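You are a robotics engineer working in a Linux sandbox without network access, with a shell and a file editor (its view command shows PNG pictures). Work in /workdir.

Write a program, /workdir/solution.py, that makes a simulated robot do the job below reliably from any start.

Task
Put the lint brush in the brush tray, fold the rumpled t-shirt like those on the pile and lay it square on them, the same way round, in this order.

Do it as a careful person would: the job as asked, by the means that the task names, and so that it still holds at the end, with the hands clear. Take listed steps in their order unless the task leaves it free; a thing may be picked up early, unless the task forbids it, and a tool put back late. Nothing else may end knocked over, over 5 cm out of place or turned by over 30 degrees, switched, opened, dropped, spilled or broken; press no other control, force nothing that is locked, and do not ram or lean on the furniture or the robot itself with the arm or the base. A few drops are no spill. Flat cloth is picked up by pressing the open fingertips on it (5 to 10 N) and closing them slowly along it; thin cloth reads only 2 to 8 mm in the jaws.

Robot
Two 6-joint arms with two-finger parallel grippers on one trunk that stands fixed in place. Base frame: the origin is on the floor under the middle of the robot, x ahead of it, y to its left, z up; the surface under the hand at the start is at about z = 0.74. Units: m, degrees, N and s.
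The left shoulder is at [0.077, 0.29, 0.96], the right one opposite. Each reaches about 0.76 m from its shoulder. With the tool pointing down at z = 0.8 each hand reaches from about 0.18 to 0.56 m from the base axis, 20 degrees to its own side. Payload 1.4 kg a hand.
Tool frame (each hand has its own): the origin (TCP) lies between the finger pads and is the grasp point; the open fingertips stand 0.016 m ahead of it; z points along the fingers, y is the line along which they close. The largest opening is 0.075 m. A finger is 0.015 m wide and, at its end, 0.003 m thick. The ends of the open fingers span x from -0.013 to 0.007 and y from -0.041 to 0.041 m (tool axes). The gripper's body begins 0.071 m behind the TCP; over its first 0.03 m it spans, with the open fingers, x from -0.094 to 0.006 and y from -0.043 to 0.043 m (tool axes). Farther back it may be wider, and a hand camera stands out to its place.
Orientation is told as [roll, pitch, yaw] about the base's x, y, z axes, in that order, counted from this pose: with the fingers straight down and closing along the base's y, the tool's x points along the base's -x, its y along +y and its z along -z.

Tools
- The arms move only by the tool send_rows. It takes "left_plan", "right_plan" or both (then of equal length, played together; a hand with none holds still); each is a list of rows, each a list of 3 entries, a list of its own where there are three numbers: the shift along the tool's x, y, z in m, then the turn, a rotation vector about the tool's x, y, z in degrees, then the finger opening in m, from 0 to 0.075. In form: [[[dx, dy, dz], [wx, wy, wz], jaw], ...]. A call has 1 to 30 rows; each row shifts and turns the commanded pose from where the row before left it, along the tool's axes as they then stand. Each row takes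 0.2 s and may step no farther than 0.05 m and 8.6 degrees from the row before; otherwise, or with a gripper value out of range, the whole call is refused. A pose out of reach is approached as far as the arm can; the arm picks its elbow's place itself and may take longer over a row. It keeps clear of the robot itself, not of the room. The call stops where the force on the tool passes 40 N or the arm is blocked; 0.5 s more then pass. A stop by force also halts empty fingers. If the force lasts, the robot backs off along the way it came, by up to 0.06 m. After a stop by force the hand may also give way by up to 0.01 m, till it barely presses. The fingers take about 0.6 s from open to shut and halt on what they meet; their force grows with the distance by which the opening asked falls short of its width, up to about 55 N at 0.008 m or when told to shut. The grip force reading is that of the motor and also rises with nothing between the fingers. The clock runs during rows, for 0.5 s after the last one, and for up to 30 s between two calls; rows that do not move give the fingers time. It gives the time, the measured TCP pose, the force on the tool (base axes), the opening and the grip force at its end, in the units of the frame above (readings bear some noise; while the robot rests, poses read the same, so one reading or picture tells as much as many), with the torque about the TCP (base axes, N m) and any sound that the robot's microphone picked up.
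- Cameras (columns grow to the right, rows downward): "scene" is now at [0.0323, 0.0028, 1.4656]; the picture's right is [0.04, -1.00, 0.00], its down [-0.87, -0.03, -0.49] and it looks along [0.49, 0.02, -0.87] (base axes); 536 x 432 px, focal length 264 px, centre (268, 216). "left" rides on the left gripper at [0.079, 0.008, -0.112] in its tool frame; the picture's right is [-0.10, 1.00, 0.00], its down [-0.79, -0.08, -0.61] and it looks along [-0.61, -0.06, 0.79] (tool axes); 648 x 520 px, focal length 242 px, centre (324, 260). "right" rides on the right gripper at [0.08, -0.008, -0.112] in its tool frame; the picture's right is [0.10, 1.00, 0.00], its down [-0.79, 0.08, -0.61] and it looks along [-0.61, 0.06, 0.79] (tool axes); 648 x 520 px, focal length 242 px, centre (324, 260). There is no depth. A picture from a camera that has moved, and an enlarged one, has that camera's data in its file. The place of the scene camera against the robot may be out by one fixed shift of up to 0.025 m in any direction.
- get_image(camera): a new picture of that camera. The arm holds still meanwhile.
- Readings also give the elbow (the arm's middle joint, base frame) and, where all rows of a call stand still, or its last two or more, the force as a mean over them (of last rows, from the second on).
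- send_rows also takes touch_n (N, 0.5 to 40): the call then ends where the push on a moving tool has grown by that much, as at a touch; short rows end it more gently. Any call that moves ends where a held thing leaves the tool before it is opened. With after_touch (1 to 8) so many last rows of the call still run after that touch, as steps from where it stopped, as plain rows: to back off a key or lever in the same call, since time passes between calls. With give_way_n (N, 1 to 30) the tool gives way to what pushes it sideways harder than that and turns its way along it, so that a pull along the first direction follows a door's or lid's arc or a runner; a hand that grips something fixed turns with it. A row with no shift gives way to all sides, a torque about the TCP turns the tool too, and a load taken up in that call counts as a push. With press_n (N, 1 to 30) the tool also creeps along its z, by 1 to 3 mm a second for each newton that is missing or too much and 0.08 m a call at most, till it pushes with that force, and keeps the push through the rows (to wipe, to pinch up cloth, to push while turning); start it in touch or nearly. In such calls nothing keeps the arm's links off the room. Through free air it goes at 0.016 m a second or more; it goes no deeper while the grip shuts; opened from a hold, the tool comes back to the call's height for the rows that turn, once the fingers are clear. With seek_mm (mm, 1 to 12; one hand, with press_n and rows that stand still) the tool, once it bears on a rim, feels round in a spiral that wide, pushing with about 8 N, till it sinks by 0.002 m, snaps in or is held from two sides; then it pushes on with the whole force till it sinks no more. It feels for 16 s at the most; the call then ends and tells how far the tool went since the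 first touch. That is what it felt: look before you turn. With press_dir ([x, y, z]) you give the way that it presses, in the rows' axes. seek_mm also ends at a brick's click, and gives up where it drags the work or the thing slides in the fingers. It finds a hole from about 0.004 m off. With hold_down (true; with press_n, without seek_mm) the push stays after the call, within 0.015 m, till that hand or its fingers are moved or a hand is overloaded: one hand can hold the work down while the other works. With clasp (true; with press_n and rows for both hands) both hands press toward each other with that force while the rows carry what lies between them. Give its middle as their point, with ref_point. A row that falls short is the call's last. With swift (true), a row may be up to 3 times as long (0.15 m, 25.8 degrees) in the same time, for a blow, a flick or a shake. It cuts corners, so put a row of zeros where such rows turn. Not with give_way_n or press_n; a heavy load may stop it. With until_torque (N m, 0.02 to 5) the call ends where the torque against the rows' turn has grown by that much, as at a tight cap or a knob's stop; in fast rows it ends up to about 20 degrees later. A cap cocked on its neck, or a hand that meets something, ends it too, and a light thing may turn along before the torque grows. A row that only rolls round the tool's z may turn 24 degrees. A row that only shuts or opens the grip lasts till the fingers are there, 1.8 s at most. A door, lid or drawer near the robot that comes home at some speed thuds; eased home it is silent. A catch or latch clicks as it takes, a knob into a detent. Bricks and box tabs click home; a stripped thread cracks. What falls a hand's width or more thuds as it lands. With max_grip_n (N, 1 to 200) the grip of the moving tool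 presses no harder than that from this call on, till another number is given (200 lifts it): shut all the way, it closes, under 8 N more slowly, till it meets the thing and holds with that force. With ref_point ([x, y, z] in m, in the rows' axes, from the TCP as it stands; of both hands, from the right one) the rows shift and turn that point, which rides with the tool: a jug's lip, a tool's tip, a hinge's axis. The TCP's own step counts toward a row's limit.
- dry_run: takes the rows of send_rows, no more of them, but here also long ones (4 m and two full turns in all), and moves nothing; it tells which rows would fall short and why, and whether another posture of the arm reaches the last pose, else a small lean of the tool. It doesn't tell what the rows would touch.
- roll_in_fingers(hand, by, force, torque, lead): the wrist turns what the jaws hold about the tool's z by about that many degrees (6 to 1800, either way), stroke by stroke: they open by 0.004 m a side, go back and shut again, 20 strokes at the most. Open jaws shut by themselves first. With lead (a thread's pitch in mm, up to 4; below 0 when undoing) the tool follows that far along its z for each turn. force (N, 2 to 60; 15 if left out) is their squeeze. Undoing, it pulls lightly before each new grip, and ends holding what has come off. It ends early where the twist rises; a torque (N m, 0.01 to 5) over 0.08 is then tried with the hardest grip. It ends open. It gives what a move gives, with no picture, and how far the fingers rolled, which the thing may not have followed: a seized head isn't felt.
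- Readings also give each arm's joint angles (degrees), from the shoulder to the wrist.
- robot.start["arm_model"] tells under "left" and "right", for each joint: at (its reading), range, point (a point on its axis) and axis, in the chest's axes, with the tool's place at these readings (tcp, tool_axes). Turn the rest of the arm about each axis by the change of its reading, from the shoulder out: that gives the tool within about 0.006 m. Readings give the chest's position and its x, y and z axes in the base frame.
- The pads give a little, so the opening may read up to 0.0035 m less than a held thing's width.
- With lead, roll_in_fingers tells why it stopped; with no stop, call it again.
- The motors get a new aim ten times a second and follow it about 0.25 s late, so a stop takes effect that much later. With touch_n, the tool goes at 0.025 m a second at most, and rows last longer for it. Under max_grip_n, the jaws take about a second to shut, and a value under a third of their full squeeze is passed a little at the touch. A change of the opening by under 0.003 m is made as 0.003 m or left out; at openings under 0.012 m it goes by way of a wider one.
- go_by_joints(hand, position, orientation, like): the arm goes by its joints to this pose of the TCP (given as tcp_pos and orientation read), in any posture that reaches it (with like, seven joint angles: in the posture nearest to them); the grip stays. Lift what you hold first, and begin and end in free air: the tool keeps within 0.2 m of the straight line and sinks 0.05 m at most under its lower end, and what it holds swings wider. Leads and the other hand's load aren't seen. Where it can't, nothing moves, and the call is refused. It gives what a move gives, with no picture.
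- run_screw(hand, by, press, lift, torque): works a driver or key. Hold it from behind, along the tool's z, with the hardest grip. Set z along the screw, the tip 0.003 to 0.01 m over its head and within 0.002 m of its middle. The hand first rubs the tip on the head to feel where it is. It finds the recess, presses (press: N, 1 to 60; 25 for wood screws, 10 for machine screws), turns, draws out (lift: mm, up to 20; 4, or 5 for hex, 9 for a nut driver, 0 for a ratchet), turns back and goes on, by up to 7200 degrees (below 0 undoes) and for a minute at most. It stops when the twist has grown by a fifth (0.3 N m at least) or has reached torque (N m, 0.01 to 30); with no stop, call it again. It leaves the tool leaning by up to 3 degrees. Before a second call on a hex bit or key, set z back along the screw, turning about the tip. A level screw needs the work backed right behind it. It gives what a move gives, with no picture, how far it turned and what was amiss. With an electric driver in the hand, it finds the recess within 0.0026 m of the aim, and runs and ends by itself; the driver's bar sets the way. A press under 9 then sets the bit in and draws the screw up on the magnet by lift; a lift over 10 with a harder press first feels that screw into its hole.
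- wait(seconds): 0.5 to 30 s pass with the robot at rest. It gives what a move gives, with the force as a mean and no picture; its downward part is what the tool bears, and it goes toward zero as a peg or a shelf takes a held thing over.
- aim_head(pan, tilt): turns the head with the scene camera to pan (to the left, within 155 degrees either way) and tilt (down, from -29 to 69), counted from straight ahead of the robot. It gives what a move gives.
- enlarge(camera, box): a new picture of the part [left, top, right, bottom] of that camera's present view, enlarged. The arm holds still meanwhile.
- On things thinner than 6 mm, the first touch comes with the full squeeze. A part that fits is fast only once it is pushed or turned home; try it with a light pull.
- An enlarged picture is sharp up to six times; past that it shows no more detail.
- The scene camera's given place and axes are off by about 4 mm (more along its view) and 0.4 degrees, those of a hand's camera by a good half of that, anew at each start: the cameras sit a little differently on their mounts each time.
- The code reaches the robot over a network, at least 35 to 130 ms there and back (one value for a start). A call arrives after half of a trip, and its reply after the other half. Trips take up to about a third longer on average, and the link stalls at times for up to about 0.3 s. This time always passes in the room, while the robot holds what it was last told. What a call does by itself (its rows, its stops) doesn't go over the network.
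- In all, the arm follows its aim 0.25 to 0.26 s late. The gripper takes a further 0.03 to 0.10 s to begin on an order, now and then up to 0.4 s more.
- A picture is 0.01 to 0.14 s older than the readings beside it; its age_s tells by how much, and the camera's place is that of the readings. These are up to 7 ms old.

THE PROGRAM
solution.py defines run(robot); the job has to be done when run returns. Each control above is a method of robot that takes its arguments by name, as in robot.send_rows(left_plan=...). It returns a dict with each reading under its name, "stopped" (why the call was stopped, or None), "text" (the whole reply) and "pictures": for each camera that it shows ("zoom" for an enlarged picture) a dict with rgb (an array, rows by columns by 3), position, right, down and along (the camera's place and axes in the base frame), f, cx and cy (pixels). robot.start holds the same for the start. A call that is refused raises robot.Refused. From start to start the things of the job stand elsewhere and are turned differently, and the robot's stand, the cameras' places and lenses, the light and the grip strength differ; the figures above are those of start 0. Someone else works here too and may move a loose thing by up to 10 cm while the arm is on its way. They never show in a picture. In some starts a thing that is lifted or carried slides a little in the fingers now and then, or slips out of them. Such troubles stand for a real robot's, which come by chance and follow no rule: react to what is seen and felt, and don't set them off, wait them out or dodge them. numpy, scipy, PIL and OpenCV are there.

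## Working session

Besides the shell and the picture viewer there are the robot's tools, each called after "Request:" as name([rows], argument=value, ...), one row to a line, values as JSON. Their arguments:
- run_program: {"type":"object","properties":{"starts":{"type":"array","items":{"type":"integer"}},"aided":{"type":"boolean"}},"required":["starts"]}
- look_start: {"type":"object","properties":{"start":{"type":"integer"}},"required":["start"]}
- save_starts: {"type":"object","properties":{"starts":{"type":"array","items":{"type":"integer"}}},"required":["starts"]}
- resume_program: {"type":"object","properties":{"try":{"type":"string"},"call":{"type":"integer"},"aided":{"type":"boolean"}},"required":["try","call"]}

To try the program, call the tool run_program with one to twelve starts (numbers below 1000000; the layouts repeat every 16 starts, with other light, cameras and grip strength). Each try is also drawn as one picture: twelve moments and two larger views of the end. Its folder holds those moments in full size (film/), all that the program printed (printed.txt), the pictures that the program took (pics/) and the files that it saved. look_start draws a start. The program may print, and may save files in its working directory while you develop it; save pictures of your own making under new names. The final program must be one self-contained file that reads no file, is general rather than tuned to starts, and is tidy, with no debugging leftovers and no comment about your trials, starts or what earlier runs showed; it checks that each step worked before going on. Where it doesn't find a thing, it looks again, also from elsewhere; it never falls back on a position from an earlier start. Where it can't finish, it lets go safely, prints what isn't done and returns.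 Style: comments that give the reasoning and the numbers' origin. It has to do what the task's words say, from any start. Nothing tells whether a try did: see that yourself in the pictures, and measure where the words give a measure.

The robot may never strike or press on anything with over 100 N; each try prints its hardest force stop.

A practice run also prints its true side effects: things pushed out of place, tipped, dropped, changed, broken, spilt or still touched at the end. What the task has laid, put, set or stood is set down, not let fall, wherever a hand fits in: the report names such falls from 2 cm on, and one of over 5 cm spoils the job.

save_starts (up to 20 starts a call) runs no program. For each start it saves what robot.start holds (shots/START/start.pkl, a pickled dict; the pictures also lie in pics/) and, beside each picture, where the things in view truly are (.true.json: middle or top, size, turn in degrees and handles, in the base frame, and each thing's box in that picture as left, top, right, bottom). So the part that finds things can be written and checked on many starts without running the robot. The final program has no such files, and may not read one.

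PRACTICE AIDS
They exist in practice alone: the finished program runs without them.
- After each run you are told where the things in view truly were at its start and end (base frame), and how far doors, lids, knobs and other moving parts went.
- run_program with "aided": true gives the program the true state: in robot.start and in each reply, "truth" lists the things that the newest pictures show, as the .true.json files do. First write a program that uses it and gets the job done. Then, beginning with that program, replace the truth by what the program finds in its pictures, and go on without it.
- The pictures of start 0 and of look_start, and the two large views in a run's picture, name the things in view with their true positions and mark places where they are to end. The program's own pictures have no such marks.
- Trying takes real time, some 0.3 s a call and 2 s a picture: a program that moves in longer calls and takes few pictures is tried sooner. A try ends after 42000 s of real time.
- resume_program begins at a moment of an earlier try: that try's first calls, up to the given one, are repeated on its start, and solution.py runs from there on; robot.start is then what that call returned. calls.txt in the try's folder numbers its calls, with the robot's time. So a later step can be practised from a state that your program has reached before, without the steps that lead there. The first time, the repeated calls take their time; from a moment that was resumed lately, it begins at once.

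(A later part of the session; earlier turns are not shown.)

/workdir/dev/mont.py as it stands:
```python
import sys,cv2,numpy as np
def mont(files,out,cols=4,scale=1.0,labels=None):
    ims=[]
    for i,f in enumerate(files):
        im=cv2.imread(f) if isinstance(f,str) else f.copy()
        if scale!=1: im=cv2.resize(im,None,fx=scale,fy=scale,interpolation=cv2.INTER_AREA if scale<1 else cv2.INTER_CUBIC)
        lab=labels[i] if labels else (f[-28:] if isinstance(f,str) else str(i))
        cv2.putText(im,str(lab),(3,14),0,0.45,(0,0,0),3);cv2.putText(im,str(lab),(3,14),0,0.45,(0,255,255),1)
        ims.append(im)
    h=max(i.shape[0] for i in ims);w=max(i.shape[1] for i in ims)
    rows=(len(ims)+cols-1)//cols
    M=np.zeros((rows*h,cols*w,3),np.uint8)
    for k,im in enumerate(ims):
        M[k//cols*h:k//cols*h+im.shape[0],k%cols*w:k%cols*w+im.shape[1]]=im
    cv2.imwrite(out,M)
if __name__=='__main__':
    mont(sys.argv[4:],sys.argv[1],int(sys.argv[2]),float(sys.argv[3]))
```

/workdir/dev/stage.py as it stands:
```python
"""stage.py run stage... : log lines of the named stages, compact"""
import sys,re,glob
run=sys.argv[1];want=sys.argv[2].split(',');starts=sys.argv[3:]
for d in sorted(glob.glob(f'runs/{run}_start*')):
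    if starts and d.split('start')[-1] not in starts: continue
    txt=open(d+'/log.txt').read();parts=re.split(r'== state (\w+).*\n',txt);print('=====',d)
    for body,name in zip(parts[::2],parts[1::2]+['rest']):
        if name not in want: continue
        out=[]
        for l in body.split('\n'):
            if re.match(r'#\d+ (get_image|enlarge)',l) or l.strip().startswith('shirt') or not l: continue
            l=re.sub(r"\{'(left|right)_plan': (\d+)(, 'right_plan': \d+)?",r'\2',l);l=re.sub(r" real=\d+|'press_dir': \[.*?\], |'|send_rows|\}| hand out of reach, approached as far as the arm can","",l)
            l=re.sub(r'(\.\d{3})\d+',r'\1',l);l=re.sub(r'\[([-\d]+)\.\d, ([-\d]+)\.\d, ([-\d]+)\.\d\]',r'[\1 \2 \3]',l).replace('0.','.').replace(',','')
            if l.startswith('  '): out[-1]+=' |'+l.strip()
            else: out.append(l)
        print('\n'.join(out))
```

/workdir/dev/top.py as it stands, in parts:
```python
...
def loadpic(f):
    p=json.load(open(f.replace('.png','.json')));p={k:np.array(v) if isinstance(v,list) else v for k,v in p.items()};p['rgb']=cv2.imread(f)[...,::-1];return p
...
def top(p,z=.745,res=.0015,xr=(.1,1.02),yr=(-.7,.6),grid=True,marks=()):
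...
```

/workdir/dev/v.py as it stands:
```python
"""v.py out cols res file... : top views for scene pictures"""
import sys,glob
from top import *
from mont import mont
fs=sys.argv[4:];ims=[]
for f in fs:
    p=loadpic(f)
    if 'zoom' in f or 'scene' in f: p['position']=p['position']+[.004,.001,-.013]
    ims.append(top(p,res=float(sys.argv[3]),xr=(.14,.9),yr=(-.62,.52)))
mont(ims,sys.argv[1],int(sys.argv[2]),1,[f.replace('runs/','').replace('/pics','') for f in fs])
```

View /workdir/view/a.png

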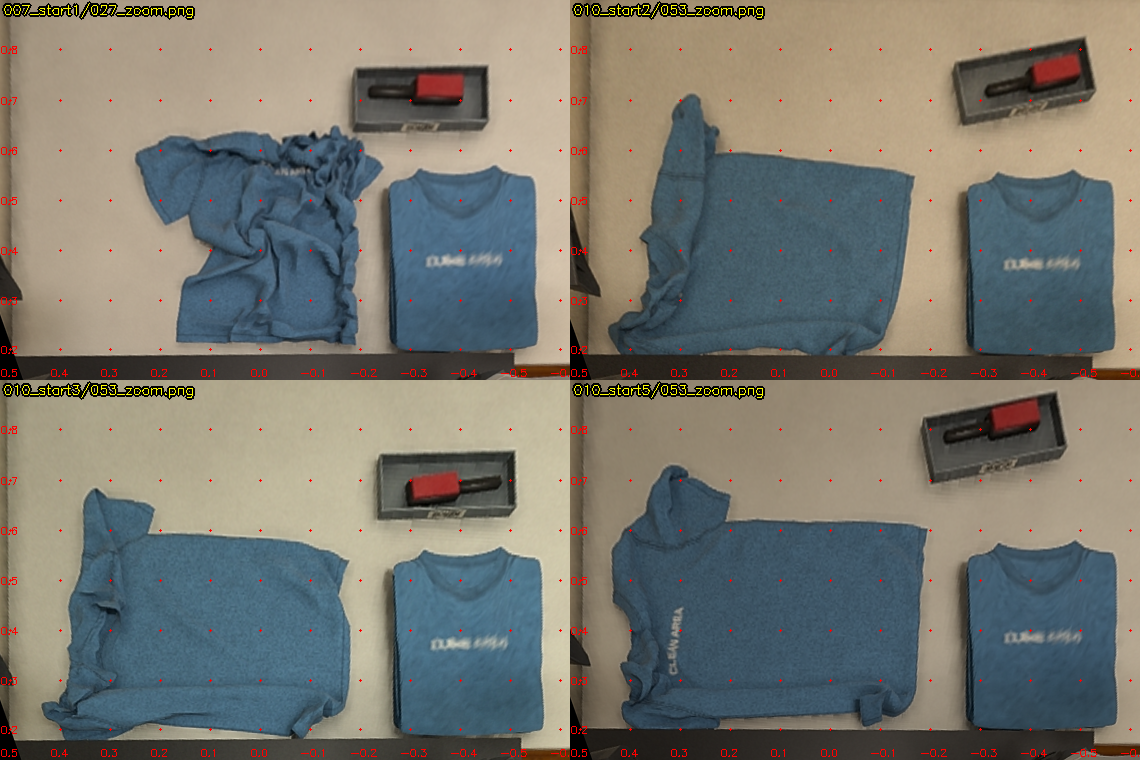

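Request:
run_program(starts=[0,1,2,3,4,5], aided=true)

```text
start 0: the program ran to its end; ended at 141 s after 66 calls; force stops 0; side effects: none; picture: runs/016_start0/film.png
truly, at the start (base frame, m): lint brush middle [0.439, 0.333, 0.752], turned -24.0 degrees; brush tray top [0.726, -0.392, 0.744], turned -59.0 degrees; cleanroom t-shirt middle [0.451, -0.041, 0.754], its own corners (two of the hem, then the upper outer ends) [[0.212, 0.164, 0.742], [0.201, -0.19, 0.764], [0.577, -0.237, 0.743], [0.594, 0.231, 0.747]], the middle of its top edge [0.597, -0.049, 0.77], 44% lying open; folded cleanroom t-shirt middle [0.367, -0.396, 0.769], turned -89.0 degrees; folded cleanroom t-shirt middle [0.385, -0.403, 0.749], turned -91.0 degrees
truly, at the end (base frame, m): lint brush middle [0.73, -0.406, 0.756], turned -63.0 degrees; brush tray top [0.725, -0.392, 0.744], turned -59.0 degrees; cleanroom t-shirt middle [0.4, 0.134, 0.747], its own corners (two of the hem, then the upper outer ends) [[0.566, -0.184, 0.742], [0.306, -0.217, 0.746], [0.392, 0.293, 0.754], [0.651, 0.251, 0.743]], the middle of its top edge [0.34, 0.412, 0.742], 74% lying open; folded cleanroom t-shirt middle [0.367, -0.398, 0.769], turned -87.0 degrees; folded cleanroom t-shirt middle [0.385, -0.403, 0.749], turned -91.0 degrees

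start 1: the program ran to its end; ended at 130 s after 71 calls; force stops 0; side effects: none; picture: runs/016_start1/film.png
truly, at the start (base frame, m): lint brush middle [0.401, 0.337, 0.752], turned -8.0 degrees; brush tray top [0.686, -0.323, 0.744], turned -90.0 degrees; cleanroom t-shirt middle [0.451, -0.041, 0.754], its own corners (two of the hem, then the upper outer ends) [[0.212, 0.164, 0.742], [0.201, -0.19, 0.764], [0.577, -0.237, 0.743], [0.594, 0.231, 0.747]], the middle of its top edge [0.597, -0.049, 0.77], 44% lying open; folded cleanroom t-shirt middle [0.367, -0.396, 0.769], turned -89.0 degrees; folded cleanroom t-shirt middle [0.385, -0.403, 0.749], turned -91.0 degrees
truly, at the end (base frame, m): lint brush middle [0.68, -0.318, 0.756], turned -91.0 degrees; brush tray top [0.685, -0.323, 0.744], turned -89.0 degrees; cleanroom t-shirt middle [0.394, 0.129, 0.747], its own corners (two of the hem, then the upper outer ends) [[0.535, -0.234, 0.745], [0.313, -0.197, 0.744], [0.403, 0.297, 0.754], [0.655, 0.259, 0.741]], the middle of its top edge [0.364, 0.422, 0.742], 70% lying open; folded cleanroom t-shirt middle [0.367, -0.396, 0.769], turned -89.0 degrees; folded cleanroom t-shirt middle [0.385, -0.403, 0.749], turned -91.0 degrees

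start 2: the program crashed; ended at 81 s after 48 calls; force stops 0; side effects: clean tee is still touched; picture: runs/016_start2/film.png
truly, at the start (base frame, m): lint brush middle [0.332, 0.304, 0.752], turned -35.0 degrees; brush tray top [0.738, -0.373, 0.744], turned -80.0 degrees; cleanroom t-shirt middle [0.451, -0.041, 0.754], its own corners (two of the hem, then the upper outer ends) [[0.212, 0.164, 0.742], [0.201, -0.19, 0.764], [0.577, -0.237, 0.743], [0.594, 0.231, 0.747]], the middle of its top edge [0.597, -0.049, 0.77], 44% lying open; folded cleanroom t-shirt middle [0.367, -0.396, 0.769], turned -89.0 degrees; folded cleanroom t-shirt middle [0.385, -0.403, 0.749], turned -91.0 degrees
truly, at the end (base frame, m): lint brush middle [0.734, -0.394, 0.756], turned 96.0 degrees; brush tray top [0.726, -0.373, 0.744], turned -82.0 degrees; cleanroom t-shirt middle [0.453, -0.042, 0.753], its own corners (two of the hem, then the upper outer ends) [[0.212, 0.164, 0.742], [0.201, -0.19, 0.764], [0.577, -0.237, 0.743], [0.61, 0.227, 0.747]], the middle of its top edge [0.622, -0.06, 0.745], 46% lying open; folded cleanroom t-shirt middle [0.367, -0.396, 0.769], turned -89.0 degrees; folded cleanroom t-shirt middle [0.385, -0.403, 0.749], turned -91.0 degrees; brush tray middle [0.726, -0.373, 0.752], turned -82.0 degrees
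Traceback (most recent call last):
  File "solution.py", line 8, in run
    spread(b,pile,from_tip=[.2,.2,.2,.215,.215,.18][n],hem_in=[.105,.105,.06,.105,.06,.105][n]);dbg.state(b,'flat')
    ~~~~~~^^^^^^^^^^^^^^^^^^^^^^^^^^^^^^^^^^^^^^^^^^^^^^^^^^^^^^^^^^^^^^^^^^^^^^^^^^^^^^^^^^^^^
  File "/workdir/dev/cloth.py", line 77, in spread
    take(body, plan, pile, {"left": (shoulder, attitude(-15), 0.035)}, force=5)
    ~~~~^^^^^^^^^^^^^^^^^^^^^^^^^^^^^^^^^^^^^^^^^^^^^^^^^^^^^^^^^^^^^^^^^^^^^^^
  File "/workdir/dev/cloth.py", line 25, in take
    raise Trouble("the fingers got no cloth")
core.Trouble: the fingers got no cloth

start 3: the program crashed; ended at 80 s after 41 calls; force stops 0; side effects: clean tee is still touched; picture: runs/016_start3/film.png
truly, at the start (base frame, m): lint brush middle [0.41, 0.292, 0.752], turned 5.0 degrees; cleanroom t-shirt middle [0.451, -0.041, 0.754], its own corners (two of the hem, then the upper outer ends) [[0.212, 0.164, 0.742], [0.201, -0.19, 0.764], [0.577, -0.237, 0.743], [0.594, 0.231, 0.747]], the middle of its top edge [0.597, -0.049, 0.77], 44% lying open; folded cleanroom t-shirt middle [0.367, -0.396, 0.769], turned -89.0 degrees; folded cleanroom t-shirt middle [0.385, -0.403, 0.749], turned -91.0 degrees
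truly, at the end (base frame, m): lint brush middle [0.65, -0.38, 0.756], turned 91.0 degrees; brush tray top [0.675, -0.365, 0.744], turned -89.0 degrees; cleanroom t-shirt middle [0.48, 0.085, 0.767], its own corners (two of the hem, then the upper outer ends) [[0.176, 0.17, 0.742], [0.272, -0.231, 0.746], [0.69, -0.088, 0.744], [0.603, 0.276, 0.741]], the middle of its top edge [0.579, 0.221, 0.789], 54% lying open
Traceback (most recent call last):
  File "solution.py", line 8, in run
    spread(b,pile,from_tip=[.2,.2,.2,.215,.215,.18][n],hem_in=[.105,.105,.06,.105,.06,.105][n]);dbg.state(b,'flat')
    ~~~~~~^^^^^^^^^^^^^^^^^^^^^^^^^^^^^^^^^^^^^^^^^^^^^^^^^^^^^^^^^^^^^^^^^^^^^^^^^^^^^^^^^^^^^
  File "/workdir/dev/cloth.py", line 79, in spread
    take(body, plan, pile, {"right": (hem, attitude(90), 0.04)})
    ~~~~^^^^^^^^^^^^^^^^^^^^^^^^^^^^^^^^^^^^^^^^^^^^^^^^^^^^^^^^
  File "/workdir/dev/cloth.py", line 14, in take
    body.hover(over, surface + 0.045)
    ~~~~~~~~~~^^^^^^^^^^^^^^^^^^^^^^^
  File "/workdir/dev/motion.py", line 119, in hover
    self.must(ways)
    ~~~~~~~~~^^^^^^
  File "/workdir/dev/motion.py", line 77, in must
    raise Trouble(self.now["stopped"] or "a pose was out of reach")
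core.Trouble: a pose was out of reach

start 4: the program crashed; ended at 80 s after 46 calls; force stops 0; side effects: clean tee is still touched; picture: runs/016_start4/film.png
truly, at the start (base frame, m): lint brush middle [0.328, 0.245, 0.752], turned -20.0 degrees; cleanroom t-shirt middle [0.451, -0.041, 0.754], its own corners (two of the hem, then the upper outer ends) [[0.212, 0.164, 0.742], [0.201, -0.19, 0.764], [0.577, -0.237, 0.743], [0.594, 0.231, 0.747]], the middle of its top edge [0.597, -0.049, 0.77], 44% lying open; folded cleanroom t-shirt middle [0.367, -0.396, 0.769], turned -89.0 degrees; folded cleanroom t-shirt middle [0.385, -0.403, 0.749], turned -91.0 degrees
truly, at the end (base frame, m): lint brush middle [0.719, -0.352, 0.756], turned 78.0 degrees; brush tray top [0.721, -0.345, 0.744], turned -105.0 degrees; cleanroom t-shirt middle [0.451, -0.041, 0.753], its own corners (two of the hem, then the upper outer ends) [[0.212, 0.164, 0.742], [0.201, -0.19, 0.764], [0.577, -0.237, 0.743], [0.604, 0.229, 0.747]], the middle of its top edge [0.6, -0.049, 0.769], 45% lying open; folded cleanroom t-shirt middle [0.367, -0.396, 0.769], turned -89.0 degrees; folded cleanroom t-shirt middle [0.385, -0.403, 0.749], turned -91.0 degrees; brush tray middle [0.721, -0.345, 0.752], turned -105.0 degrees
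Traceback (most recent call last):
  File "solution.py", line 8, in run
    spread(b,pile,from_tip=[.2,.2,.2,.215,.215,.18][n],hem_in=[.105,.105,.06,.105,.06,.105][n]);dbg.state(b,'flat')
    ~~~~~~^^^^^^^^^^^^^^^^^^^^^^^^^^^^^^^^^^^^^^^^^^^^^^^^^^^^^^^^^^^^^^^^^^^^^^^^^^^^^^^^^^^^^
  File "/workdir/dev/cloth.py", line 77, in spread
    take(body, plan, pile, {"left": (shoulder, attitude(-15), 0.035)}, force=5)
    ~~~~^^^^^^^^^^^^^^^^^^^^^^^^^^^^^^^^^^^^^^^^^^^^^^^^^^^^^^^^^^^^^^^^^^^^^^^
  File "/workdir/dev/cloth.py", line 25, in take
    raise Trouble("the fingers got no cloth")
core.Trouble: the fingers got no cloth

start 5: the program crashed; ended at 87 s after 51 calls; force stops 1, the hardest at 46 N; side effects: clean pile is still touched; clean tee is still touched; picture: runs/016_start5/film.png
truly, at the start (base frame, m): lint brush middle [0.399, 0.276, 0.752], turned 18.0 degrees; cleanroom t-shirt middle [0.451, -0.041, 0.754], its own corners (two of the hem, then the upper outer ends) [[0.212, 0.164, 0.742], [0.201, -0.19, 0.764], [0.577, -0.237, 0.743], [0.594, 0.231, 0.747]], the middle of its top edge [0.597, -0.049, 0.77], 44% lying open; folded cleanroom t-shirt middle [0.367, -0.396, 0.769], turned -89.0 degrees; folded cleanroom t-shirt middle [0.385, -0.403, 0.749], turned -91.0 degrees
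truly, at the end (base frame, m): lint brush middle [0.77, -0.308, 0.765], turned -75.0 degrees; brush tray top [0.748, -0.309, 0.744], turned -78.0 degrees; cleanroom t-shirt middle [0.462, 0.408, 0.761], its own corners (two of the hem, then the upper outer ends) [[0.437, 0.466, 0.759], [0.497, 0.158, 0.747], [0.674, 0.416, 0.741], [0.335, 0.476, 0.76]], the middle of its top edge [0.351, 0.387, 0.779], 28% lying open; folded cleanroom t-shirt middle [0.367, -0.396, 0.768], turned -89.0 degrees; folded cleanroom t-shirt middle [0.385, -0.403, 0.749], turned -91.0 degrees
Traceback (most recent call last):
  File "solution.py", line 8, in run
    spread(b,pile,from_tip=[.2,.2,.2,.215,.215,.18][n],hem_in=[.105,.105,.06,.105,.06,.105][n]);dbg.state(b,'flat')
    ~~~~~~^^^^^^^^^^^^^^^^^^^^^^^^^^^^^^^^^^^^^^^^^^^^^^^^^^^^^^^^^^^^^^^^^^^^^^^^^^^^^^^^^^^^^
  File "/workdir/dev/cloth.py", line 83, in spread
    lay(body, line, **how)
    ~~~^^^^^^^^^^^^^^^^^^^
  File "/workdir/dev/cloth.py", line 62, in lay
    line.move([(0.5, top + 0.01), (out, top - 0.02, 0.03), (mid, 1.13), (near + 0.09, 0.85), (near, 0.785), (near, 0.752)], step=[0.02, 0.047, 0.047, 0.04, 0.03, 0.02])
    ~~~~~~~~~^^^^^^^^^^^^^^^^^^^^^^^^^^^^^^^^^^^^^^^^^^^^^^^^^^^^^^^^^^^^^^^^^^^^^^^^^^^^^^^^^^^^^^^^^^^^^^^^^^^^^^^^^^^^^^^^^^^^^^^^^^^^^^^^^^^^^^^^^^^^^^^^^^^^^^^^^^^
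  File "/workdir/dev/cloth.py", line 41, in move
    self.body.must(ways, step=step, rest=rest, **how)
    ~~~~~~~~~~~~~~^^^^^^^^^^^^^^^^^^^^^^^^^^^^^^^^^^^
  File "/workdir/dev/motion.py", line 77, in must
    raise Trouble(self.now["stopped"] or "a pose was out of reach")
core.Trouble: stopped in row 7 (right hand): the force on the tool passed its limit at 46 N (the readings are from after the stop); the commanded pose is now the measured one
```

```bash
cd /workdir; python3 dev/stage.py 016 flat,down,rest 0; ls runs/016_start0/pics runs/016_start1/pics | grep -v json | tr '\n' ' '
```

```text
===== runs/016_start0
#23  15 t=42.7 |l [.597 .050 .801] [-5 -29 -13] F [-13 5 0] w .036 g .1
sight left [.61  .046] [ .01 -.01] .065
#25  1 t=44.1 |l [.604 .044 .779] [-5 -29 -13] F [2 -0 0] w .033 g .0
#26  2 t=45.6 |l [.611 .042 .765] [-6 -31 -13] F [-0 0 2] w .033 g .2
#27  10 press_n: 5 max_grip_n: 35 t=49.7 |l [.624 .037 .763] [-6 -34 -12] F [2 -1 6] w .002 g 33.9
#28  2 t=5.6 |l [.600 .047 .777] [-5 -27 -13] F [-4 1 -2] w .002 g 33.3
#29  10 t=53.2 |l [.576 .294 .892] [13 -5 -70] F [2 -1 -1] w .002 g 33.6
#30  23 t=58.4 |r [.227 .062 .810] [-0 -0 90] F [0 1 1] w .04 g .0
sight right [.225 .061] [-.011  .007] .044
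#32  2 t=59.4 |r [.214 .067 .778] [-0 -0 90] F [0 -0 2] w .04 g .0
#33  2 t=6.4 |r [.215 .068 .761] [-0 -0 90] F [-0 -1 6] w .04 g .1
#34  10 press_n: 6 max_grip_n: 35 t=69.2 |r [.220 .069 .761] [-2 -0 90] F [0 -0 10] w .003 g 34.2
#35  2 t=7.2 |r [.214 .059 .796] [-0 1 90] F [-0 -2 -1] w .003 g 34.1
#36  8 t=72.3 |l [.516 .398 1.009] [10 19 -86] F [-4 -0 -2] w .002 g 33.6 |r [.386 -.107 .993] [-5 -0 89] F [3 4 0] w .003 g 34.2
#37  14 t=75.7 |l [.512 .397 1.327] [76 4 -72] F [3 -0 5] w .002 g 33.6 |r [.506 -.159 1.314] [-78 -1 92] F [-1 2 -3] w .003 g 34.7
span .58 .018
#38  2 t=76.7 |l [.512 .397 1.327] [76 4 -72] F [4 -1 5] w .002 g 33.9 |r [.510 -.171 1.313] [-78 -1 93] F [5 5 6] w .003 g 34.2
span .6 .027
#39  2 t=77.6 |l [.514 .393 1.327] [76 4 -73] F [2 -2 4] w .002 g 33.7 |r [.510 -.187 1.312] [-75 -1 94] F [2 6 2] w .003 g 34.4
span .62 .036
#41  30 t=84.2 |l [.341 .392 .902] [4 17 -89] F [6 -3 -0] w .002 g 32.7 |r [.346 -.188 .896] [-4 -3 91] F [6 6 1] w .003 g 33.8
#42  7 t=86.2 |l [.224 .396 .782] [1 17 -89] F [-0 -4 3] w .002 g 33.6 |r [.231 -.183 .777] [-1 -5 90] F [0 2 2] w .003 g 34.1
#43  1 t=87.0 |l [.224 .396 .782] [1 17 -89] F [-0 -2 2] w .002 g 33.1 |r [.225 -.172 .773] [-0 -3 90] F [-1 -0 1] w .003 g 34.2
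#44  6 t=94.0 |l [.218 .388 .867] [-0 19 -90] F [-2 2 -2] w .025 g .0 |r [.217 -.183 .860] [0 -0 90] F [-0 -0 -2] w .024 g .0
#45  20 t=98.6 |l [.198 .33 1.038] [0 -15 -0] F [1 -0 3] w .075 g .0 |r [.180 -.480 1.004] [-0 -10 -50] F [4 -2 3] w .074 g .1
turn [.384 .45 ] .012 .183 .646 .006 87.835 [ .444 -.198] [.448 .422]
#47  22 t=103.6 |l [.458 .388 .821] [0 19 -89] F [-4 0 2] w .035 g .1 |r [.437 -.173 .815] [-1 -0 90] F [-0 2 2] w .034 g .1
sight left [.447 .404] [ .003 -.01 ] .01
sight right [ .445 -.181] [-.004 -.006] .012
#50  2 t=104.7 |l [.451 .381 .777] [0 19 -90] F [0 0 2] w .035 g .0 |r [.440 -.185 .778] [-0 0 90] F [-0 -0 1] w .034 g .1
#51  2 t=105.7 |l [.451 .382 .756] [0 19 -90] F [-0 0 3] w .035 g .1 |r [.440 -.185 .758] [-0 0 90] F [-1 0 7] w .034 g .7
#52  10 press_n: 6 max_grip_n: 35 t=114.5 |l [.453 .390 .753] [1 23 -89] F [-4 -1 8] w .002 g 34.7 |r [.442 -.184 .758] [-1 0 89] F [-1 0 10] w .002 g 34.0
#53  2 t=115.5 |l [.445 .384 .795] [-1 20 -90] F [3 -1 -3] w .002 g 33.7 |r [.433 -.189 .798] [0 0 89] F [-0 0 -2] w .002 g 33.6
#54  4 t=117.0 |l [.499 .404 .950] [0 20 -90] F [-10 -1 -2] w .002 g 33.8 |r [.496 -.182 .939] [-7 -2 90] F [7 4 -0] w .002 g 33.2
#55  13 t=12.1 |l [.509 .402 1.310] [76 5 -71] F [2 -0 0] w .002 g 33.8 |r [.506 -.181 1.318] [-79 -1 90] F [3 1 4] w .002 g 33.4
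span .595 .006
#56  3 t=121.3 |l [.509 .402 1.312] [76 5 -71] F [4 -0 4] w .002 g 33.1 |r [.506 -.208 1.318] [-76 -0 90] F [-3 0 -6] w .002 g 33.5
span .624 .008
#57  3 t=122.5 |l [.508 .402 1.314] [76 4 -71] F [3 -1 3] w .002 g 33.5 |r [.511 -.228 1.313] [-75 -0 92] F [0 1 -2] w .002 g 33.2
span .651 .016
#58  2 t=123.4 |l [.509 .400 1.314] [76 4 -72] F [2 -1 2] w .002 g 33.2 |r [.509 -.243 1.316] [-76 -1 93] F [2 4 3] w .002 g 33.1
span .671 .023
#59  2 t=124.4 |l [.511 .394 1.313] [76 4 -73] F [2 -3 3] w .002 g 33.6 |r [.505 -.259 1.321] [-74 -1 94] F [-3 3 -6] w .002 g 33.2
span .691 .033
#61  30 t=131.0 |l [.342 .392 .886] [3 16 -90] F [6 -4 -0] w .002 g 32.8 |r [.344 -.263 .893] [-4 -3 91] F [5 4 0] w .002 g 32.3
#62  7 t=132.9 |l [.226 .396 .764] [1 16 -90] F [0 -6 4] w .002 g 33.4 |r [.231 -.258 .773] [-1 -5 90] F [1 4 -1] w .002 g 32.8
#63  1 t=133.8 |l [.225 .397 .764] [1 16 -90] F [0 -3 5] w .002 g 33.6 |r [.225 -.247 .771] [-0 -3 90] F [-1 -1 0] w .002 g 33.3
#64  6 t=136.2 |l [.216 .391 .852] [-0 19 -90] F [-1 2 -3] w .025 g .0 |r [.218 -.258 .858] [0 -0 90] F [0 -1 -3] w .025 g .1
#65  20 t=14.8 |l [.196 .334 1.022] [0 -15 -0] F [1 -2 2] w .075 g .1 |r [.181 -.480 1.005] [-0 -10 -50] F [3 -2 2] w .075 g .1

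runs/016_start0/pics: 000_left.png 000_right.png 000_scene.png 002_scene.png 004_zoom.png 013_zoom.png 027_zoom.png 028_zoom.png 030_left.png 040_right.png 051_scene.png 059_zoom.png 062_left.png 063_right.png 076_scene.png 084_zoom.png  runs/016_start1/pics: 000_left.png 000_right.png 000_scene.png 002_scene.png 004_zoom.png 013_zoom.png 029_zoom.png 030_zoom.png 032_left.png 044_right.png 056_scene.png 064_zoom.png 067_left.png 068_right.png 081_scene.png 089_zoom.png 
```

```bash
cd /workdir; python3 dev/v.py view/a.png 3 0.0022 $(ls runs/016_start0/pics/*zoom.png | tail -3) $(ls runs/016_start1/pics/*zoom.png | tail -3)
```

```text
(no output)
```

View /workdir/view/a.png

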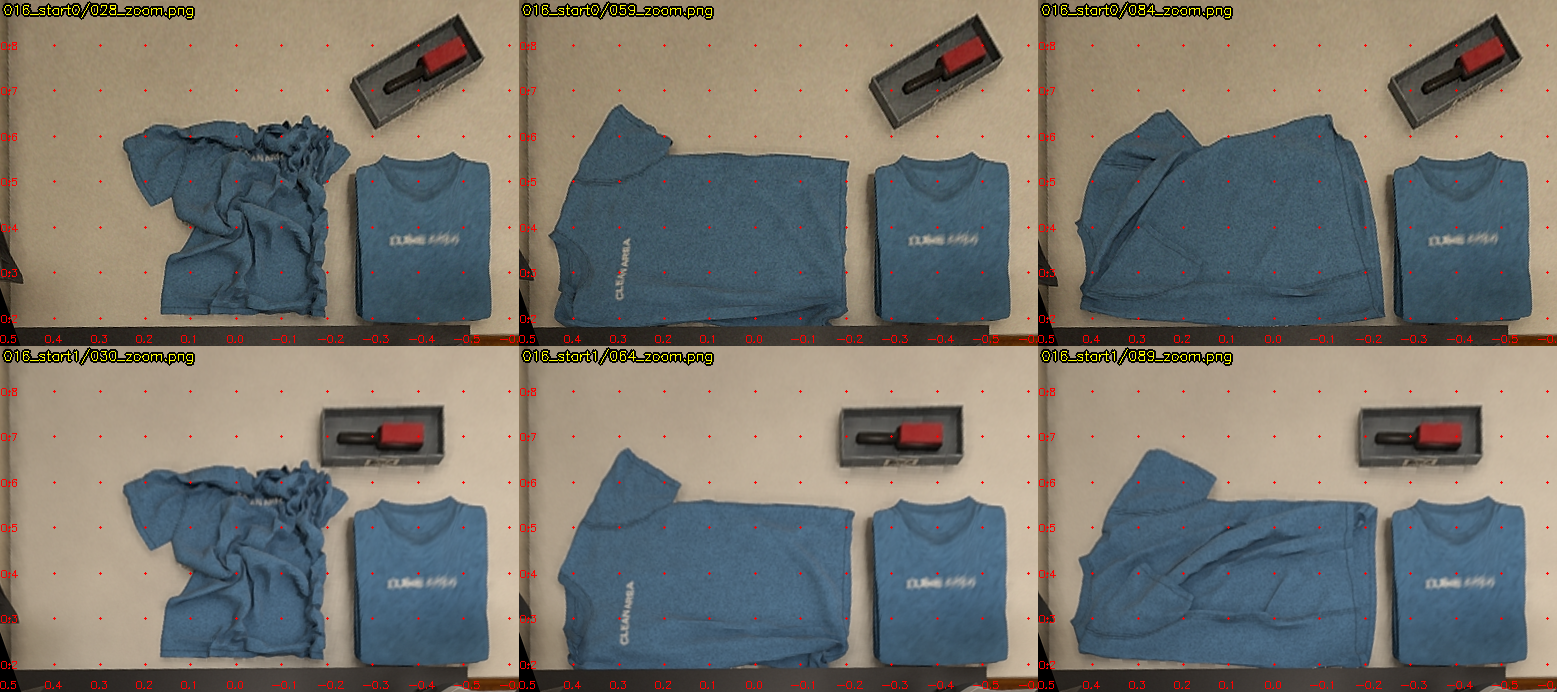

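```bash
cd /workdir; python3 dev/mont.py view/a.png 2 1.3 runs/016_start0/pics/051_scene.png runs/016_start0/pics/076_scene.png runs/016_start1/pics/056_scene.png runs/016_start1/pics/081_scene.png; python3 dev/stage.py 016 flat,rest 2 3 4 5 | cut -c1-230
```

```text
===== runs/016_start2
#25  15 t=47.3 |l [.600 .030 .801] [-7 -31 -12] F [-12 6 0] w .035 g .1
sight left [.61  .026] [ .026 -.006] .046
#27  1 t=48.4 |l [.621 .030 .781] [-7 -33 -12] F [-14 7 1] w .035 g .2
#28  1 t=49.2 |l [.617 .028 .773] [-7 -33 -12] F [8 -4 0] w .035 g .0
#29  1 t=5.1 |l [.615 .028 .772] [-7 -32 -12] F [11 -5 -1] w .035 g .2
#30  2 t=51.1 |l [.621 .024 .770] [-7 -35 -12] F [8 -4 4] w .035 g .0
#31  10 press_n: 5 max_grip_n: 35 t=55.1 |l [.629 .022 .768] [-8 -37 -12] F [1 -1 5] w .000 g 6.3
#32  2 t=56.2 |l [.604 .034 .774] [-6 -30 -13] F [-0 0 -3] w .000 g 59.7
#33  5 t=57.8 |l [.625 .023 .821] [-8 -38 -12] F [-14 7 0] w .035 g .0
sight left [.61  .026] [ .028 -.012] .095
#35  2 t=59.0 |l [.615 .024 .772] [-8 -38 -12] F [0 0 0] w .035 g .1
#36  1 t=59.8 |l [.614 .025 .771] [-8 -37 -12] F [7 -2 -1] w .035 g .1
#37  1 t=6.6 |l [.613 .025 .771] [-8 -37 -12] F [1 -0 -2] w .035 g .1
#38  2 t=61.7 |l [.616 .022 .768] [-9 -39 -12] F [-1 0 3] w .035 g .0
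#39  10 press_n: 7 max_grip_n: 35 t=64.9 |l [.622 .023 .765] [-9 -40 -11] F [-5 3 7] w .0 g 9.9
#40  2 t=65.9 |l [.606 .030 .782] [-7 -36 -12] F [0 -0 -3] w .0 g 9.3
#41  6 t=67.8 |l [.626 .024 .819] [-8 -38 -11] F [-12 5 0] w .035 g .1
sight left [.61  .026] [ .022 -.008] .106
#43  2 t=68.9 |l [.613 .025 .778] [-8 -39 -12] F [2 -0 1] w .035 g .1
#44  1 t=69.8 |l [.608 .029 .771] [-8 -38 -12] F [8 -4 -0] w .035 g .1
#45  1 t=7.6 |l [.607 .030 .771] [-8 -38 -12] F [4 -2 -1] w .035 g .1
#46  2 t=71.6 |l [.611 .028 .769] [-8 -39 -11] F [0 0 2] w .035 g .1
#47  10 press_n: 9 max_grip_n: 35 t=79.7 |l [.642 .014 .765] [-11 -47 -9] F [-7 2 10] w .0 g 1.1
#48  2 t=8.7 |l [.613 .030 .769] [-8 -40 -11] F [1 -1 0] w .0 g .1
===== runs/016_start3
#24  15 t=47.1 |l [.602 .035 .801] [-6 -31 -12] F [-8 4 1] w .034 g .1
sight left [.614 .031] [ .002 -.019] .09
#26  1 t=48.1 |l [.604 .022 .787] [-7 -33 -12] F [-4 2 3] w .034 g .0
#27  1 t=49.0 |l [.593 .022 .764] [-7 -32 -13] F [8 -3 -0] w .034 g .0
#28  1 t=49.9 |l [.592 .023 .765] [-6 -31 -13] F [-4 2 -1] w .034 g .0
#29  2 t=5.9 |l [.598 .019 .766] [-7 -33 -12] F [1 -1 1] w .034 g .1
#30  10 press_n: 5 max_grip_n: 35 t=59.0 |l [.602 .021 .756] [-6 -34 -12] F [-7 3 9] w .000 g .2
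#31  2 t=6.0 |l [.587 .028 .770] [-5 -30 -13] F [-1 1 -3] w .000 g .0
#32  5 t=61.7 |l [.606 .033 .823] [-7 -32 -12] F [-1 -0 -1] w .034 g .1
sight left [.614 .031] [-.016  .027] .069
#34  3 t=63.1 |l [.578 .066 .768] [-7 -32 -12] F [9 -4 -2] w .034 g .0
#35  1 t=64.0 |l [.576 .068 .770] [-6 -32 -12] F [7 -4 -2] w .034 g .0
#36  1 t=64.8 |l [.573 .069 .771] [-6 -31 -12] F [-1 -0 -2] w .034 g .1
#37  2 t=65.9 |l [.582 .066 .773] [-7 -33 -12] F [-2 0 2] w .034 g .0
#38  10 press_n: 7 max_grip_n: 35 t=7.5 |l [.602 .058 .758] [-8 -38 -12] F [-5 1 8] w .004 g 39.0
#39  2 t=71.6 |l [.574 .070 .769] [-6 -31 -13] F [-2 0 -2] w .003 g 38.5
#40  12 t=74.6 |l [.575 .293 .888] [13 -5 -70] F [12 -2 0] w .003 g 37.1
#41  23 t=79.9 !!right: row 23 (row 23: the arm would meet the robots body; short by .005 m and .0 degrees) |r [.219 .066 .779] [-0 -0 90] F [1 0 1] w .040 g .0
===== runs/016_start4
#23  15 t=43.5 |l [.602 .025 .801] [-7 -32 -12] F [-3 2 -0] w .035 g .1
sight left [.612 .023] [ .02  -.013] .072
#25  1 t=44.3 |l [.616 .019 .778] [-7 -33 -12] F [-14 6 -0] w .035 g .1
#26  1 t=45.1 |l [.609 .021 .766] [-7 -31 -12] F [16 -7 -3] w .035 g .1
#27  1 t=45.8 |l [.613 .020 .779] [-7 -32 -12] F [-5 3 -0] w .035 g .2
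#28  2 t=46.8 |l [.616 .019 .771] [-7 -33 -12] F [-5 2 3] w .035 g .0
#29  10 press_n: 5 max_grip_n: 35 t=5.5 |l [.620 .018 .761] [-7 -34 -12] F [-7 3 7] w .0 g 4.9
#30  2 t=51.5 |l [.608 .024 .782] [-6 -30 -13] F [9 -3 -4] w .0 g 4.9
#31  5 t=53.0 |l [.624 .015 .818] [-9 -38 -11] F [-13 6 -0] w .035 g .0
sight left [.612 .023] [ .012 -.028] .046
#33  2 t=54.1 |l [.602 .007 .771] [-9 -38 -12] F [10 -4 -0] w .035 g .0
#34  1 t=54.9 |l [.599 .007 .768] [-8 -37 -12] F [3 -1 -1] w .035 g .1
#35  1 t=55.6 |l [.597 .008 .770] [-8 -37 -12] F [6 -2 -3] w .035 g .2
#36  2 t=56.7 |l [.602 .004 .770] [-9 -38 -12] F [0 -0 1] w .035 g .1
#37  10 press_n: 7 max_grip_n: 35 t=64.8 |l [.607 .005 .761] [-8 -39 -11] F [-9 5 11] w .0 g 4.6
#38  2 t=65.8 |l [.595 .011 .775] [-7 -36 -12] F [5 -2 -3] w .0 g 3.8
#39  6 t=67.6 |l [.623 .011 .819] [-9 -38 -11] F [-12 5 -0] w .035 g .1
sight left [.612 .023] [ .006 -.012] .052
#41  2 t=68.7 |l [.598 .023 .773] [-9 -38 -11] F [11 -5 -1] w .035 g .0
#42  1 t=69.4 |l [.593 .024 .768] [-9 -37 -11] F [7 -4 -2] w .035 g .1
#43  1 t=7.2 |l [.591 .024 .770] [-9 -37 -11] F [-1 1 -2] w .035 g .0
#44  2 t=71.1 |l [.598 .022 .770] [-9 -39 -11] F [-5 2 3] w .035 g .1
#45  10 press_n: 9 max_grip_n: 35 t=78.9 |l [.631 .006 .761] [-13 -48 -9] F [-8 4 11] w .0 g 1.5
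#46  2 t=79.8 |l [.602 .019 .766] [-9 -40 -11] F [12 -5 -3] w .0 g 9.8
===== runs/016_start5
#27  15 t=43.3 |l [.614 .062 .799] [-4 -32 -13] F [-14 5 0] w .035 g .2
sight left [.624 .058] [-.01  -.008] .029
#29  2 t=44.3 |l [.595 .061 .766] [-4 -32 -13] F [11 -4 -2] w .035 g .0
#30  1 t=45.0 |l [.594 .057 .775] [-5 -32 -13] F [13 -5 -3] w .035 g .0
#31  2 t=46.0 |l [.597 .055 .772] [-5 -33 -13] F [1 -0 2] w .035 g .0
#32  10 press_n: 5 max_grip_n: 35 t=54.3 |l [.615 .046 .754] [-6 -38 -13] F [-6 3 7] w .002 g 36.5
#33  2 t=55.2 |l [.590 .058 .770] [-4 -32 -13] F [2 -1 -1] w .002 g 36.9
#34  11 t=58.0 |l [.573 .294 .885] [12 -5 -70] F [-4 -0 -1] w .002 g 35.9
#35  22 t=62.9 |r [.243 .052 .794] [-0 0 90] F [2 4 0] w .040 g .1
sight right [.241 .055] [-.041  .019] .1
#37  2 t=64.0 !!right: row 2 (row 2: the arm would meet the robots body; short by .017 m and .0 degrees) |r [.211 .062 .780] [-0 0 90] F [-3 -8 1] w .040 g .0
#38  1 t=64.8 !!right: row 1 (row 1: the arm would meet the robots body; short by .013 m and .0 degrees) |r [.211 .062 .780] [-0 0 90] F [-2 -4 0] w .040 g .1
#39  2 t=65.5 !!right: row 1 (row 1: the arm would meet the robots body; short by .007 m and .0 degrees) |r [.212 .063 .776] [-0 0 90] F [-1 -4 2] w .040 g .0
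#40  10 press_n: 6 max_grip_n: 35 t=66.5 !!right: row 2 (row 2: the arm would meet the robots body; short by .0 m and .0 degrees) |r [.212 .065 .772] [-0 0 90] F [-0 -1 0] w .040 g .0
#41  2 t=67.4 |r [.211 .062 .830] [0 1 90] F [-1 -5 -1] w .016 g .1
#42  8 t=69.6 |l [.517 .400 .999] [10 19 -86] F [0 -0 -0] w .002 g 35.8 |r [.387 -.108 .994] [-5 0 89] F [-4 -2 -3] w .0 g 27.9
#43  14 t=72.9 |l [.511 .402 1.317] [75 5 -71] F [3 0 2] w .002 g 36.2 |r [.506 -.163 1.320] [-79 -1 90] F [-5 -2 -8] w .0 g 27.7
span .58 .009
#44  3 t=74.1 |l [.511 .402 1.318] [76 5 -71] F [3 0 3] w .002 g 35.9 |r [.508 -.191 1.322] [-79 -1 89] F [3 2 6] w .0 g 27.1
span .606 .007
#45  3 t=75.2 |l [.510 .402 1.318] [75 5 -71] F [2 -0 2] w .002 g 35.8 |r [.509 -.218 1.324] [-77 -0 89] F [3 3 4] w .0 g 27.6
span .634 .008
#46  3 t=76.3 |l [.510 .402 1.317] [75 5 -71] F [4 -0 3] w .002 g 36.2 |r [.506 -.247 1.322] [-77 -0 89] F [2 1 4] w .0 g 27.5
span .661 .006
#47  3 t=77.5 |l [.509 .402 1.317] [75 5 -71] F [3 -0 3] w .002 g 35.6 |r [.503 -.277 1.327] [-75 -0 89] F [-2 1 -3] w .0 g 27.2
span .69 .005
#48  3 t=78.7 |l [.509 .402 1.318] [76 5 -71] F [4 0 3] w .002 g 35.9 |r [.506 -.306 1.325] [-74 0 89] F [5 2 8] w .0 g 27.5
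#50  30 t=85.3 |l [.341 .401 .899] [4 19 -88] F [5 -2 0] w .002 g 35.3 |r [.338 -.335 .893] [-2 0 89] F [3 -0 1] w .0 g 27.3
#51  7 t=87.4 STOP stopped in row 7 (right hand): the force on the tool passed its limit at 46 N (the readings are from after the stop); the commanded pose is now the measured one |l [.230 .404 .787] [2 19 -89] F [0 -0 -3] w .002 
```

View /workdir/view/a.png

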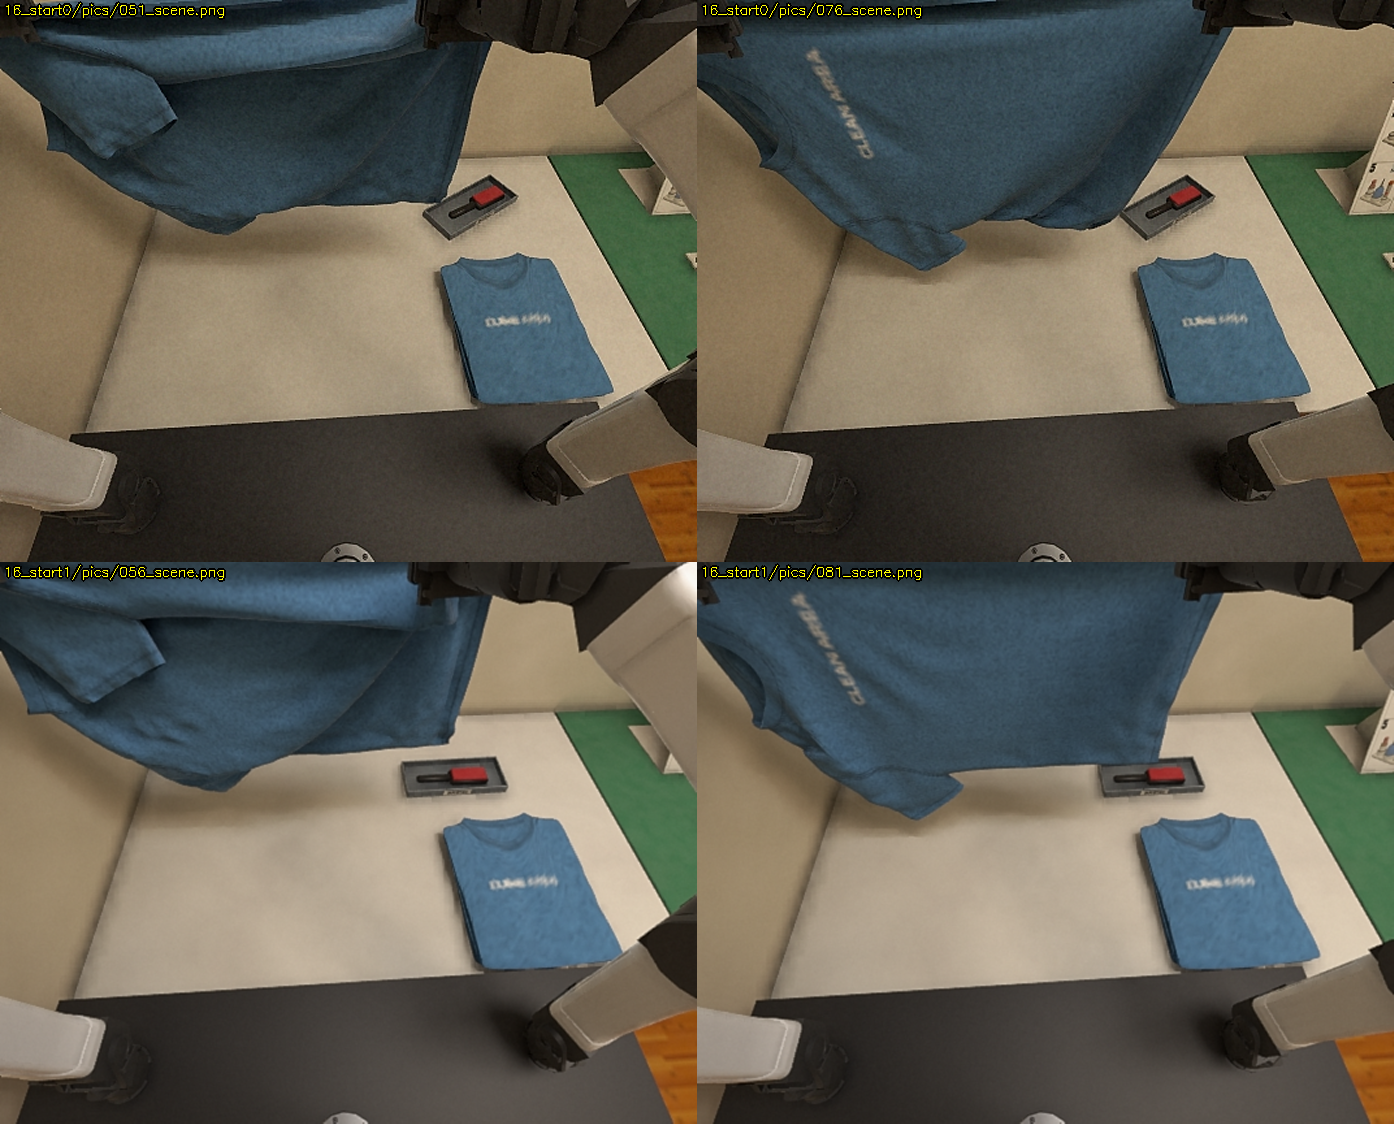

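```bash
cd /workdir; for s in 0 1; do grep -A2 "press_n" runs/016_start$s/log.txt | grep -o "^ *[lr] \|w [0-9.]* " | tr '\n' ' '; echo; done; python3 - <<'E'
import sys;sys.path.insert(0,'dev')
from top import *
from mont import mont
ims=[]
for f in ['runs/016_start0/pics/084_zoom.png','runs/016_start1/pics/089_zoom.png']:
    p=loadpic(f);p['position']=p['position']+[.004,.001,-.013]
    ims.append(top(p,res=.001,xr=(.16,.7),yr=(-.28,.5)))
mont(ims,'view/a.png',2)
E
python3 dev/mont.py view/b.png 3 0.8 runs/016_start0/pics/030_left.png runs/016_start0/pics/040_right.png runs/016_start0/pics/063_right.png $(ls runs/016_start2/pics/0[1-9]*_left.png | head -1) $(ls runs/016_start3/pics/0[1-9]*_left.png | head -1) $(ls runs/016_start5/pics/0[1-9]*_right.png | head -1)
```

```text
      l  w 0.0024        r  w 0.0035        l  w 0.0026        r  w 0.0022  
      l  w 0.0024        r  w 0.0044        l  w 0.0026        r  w 0.0031  
```

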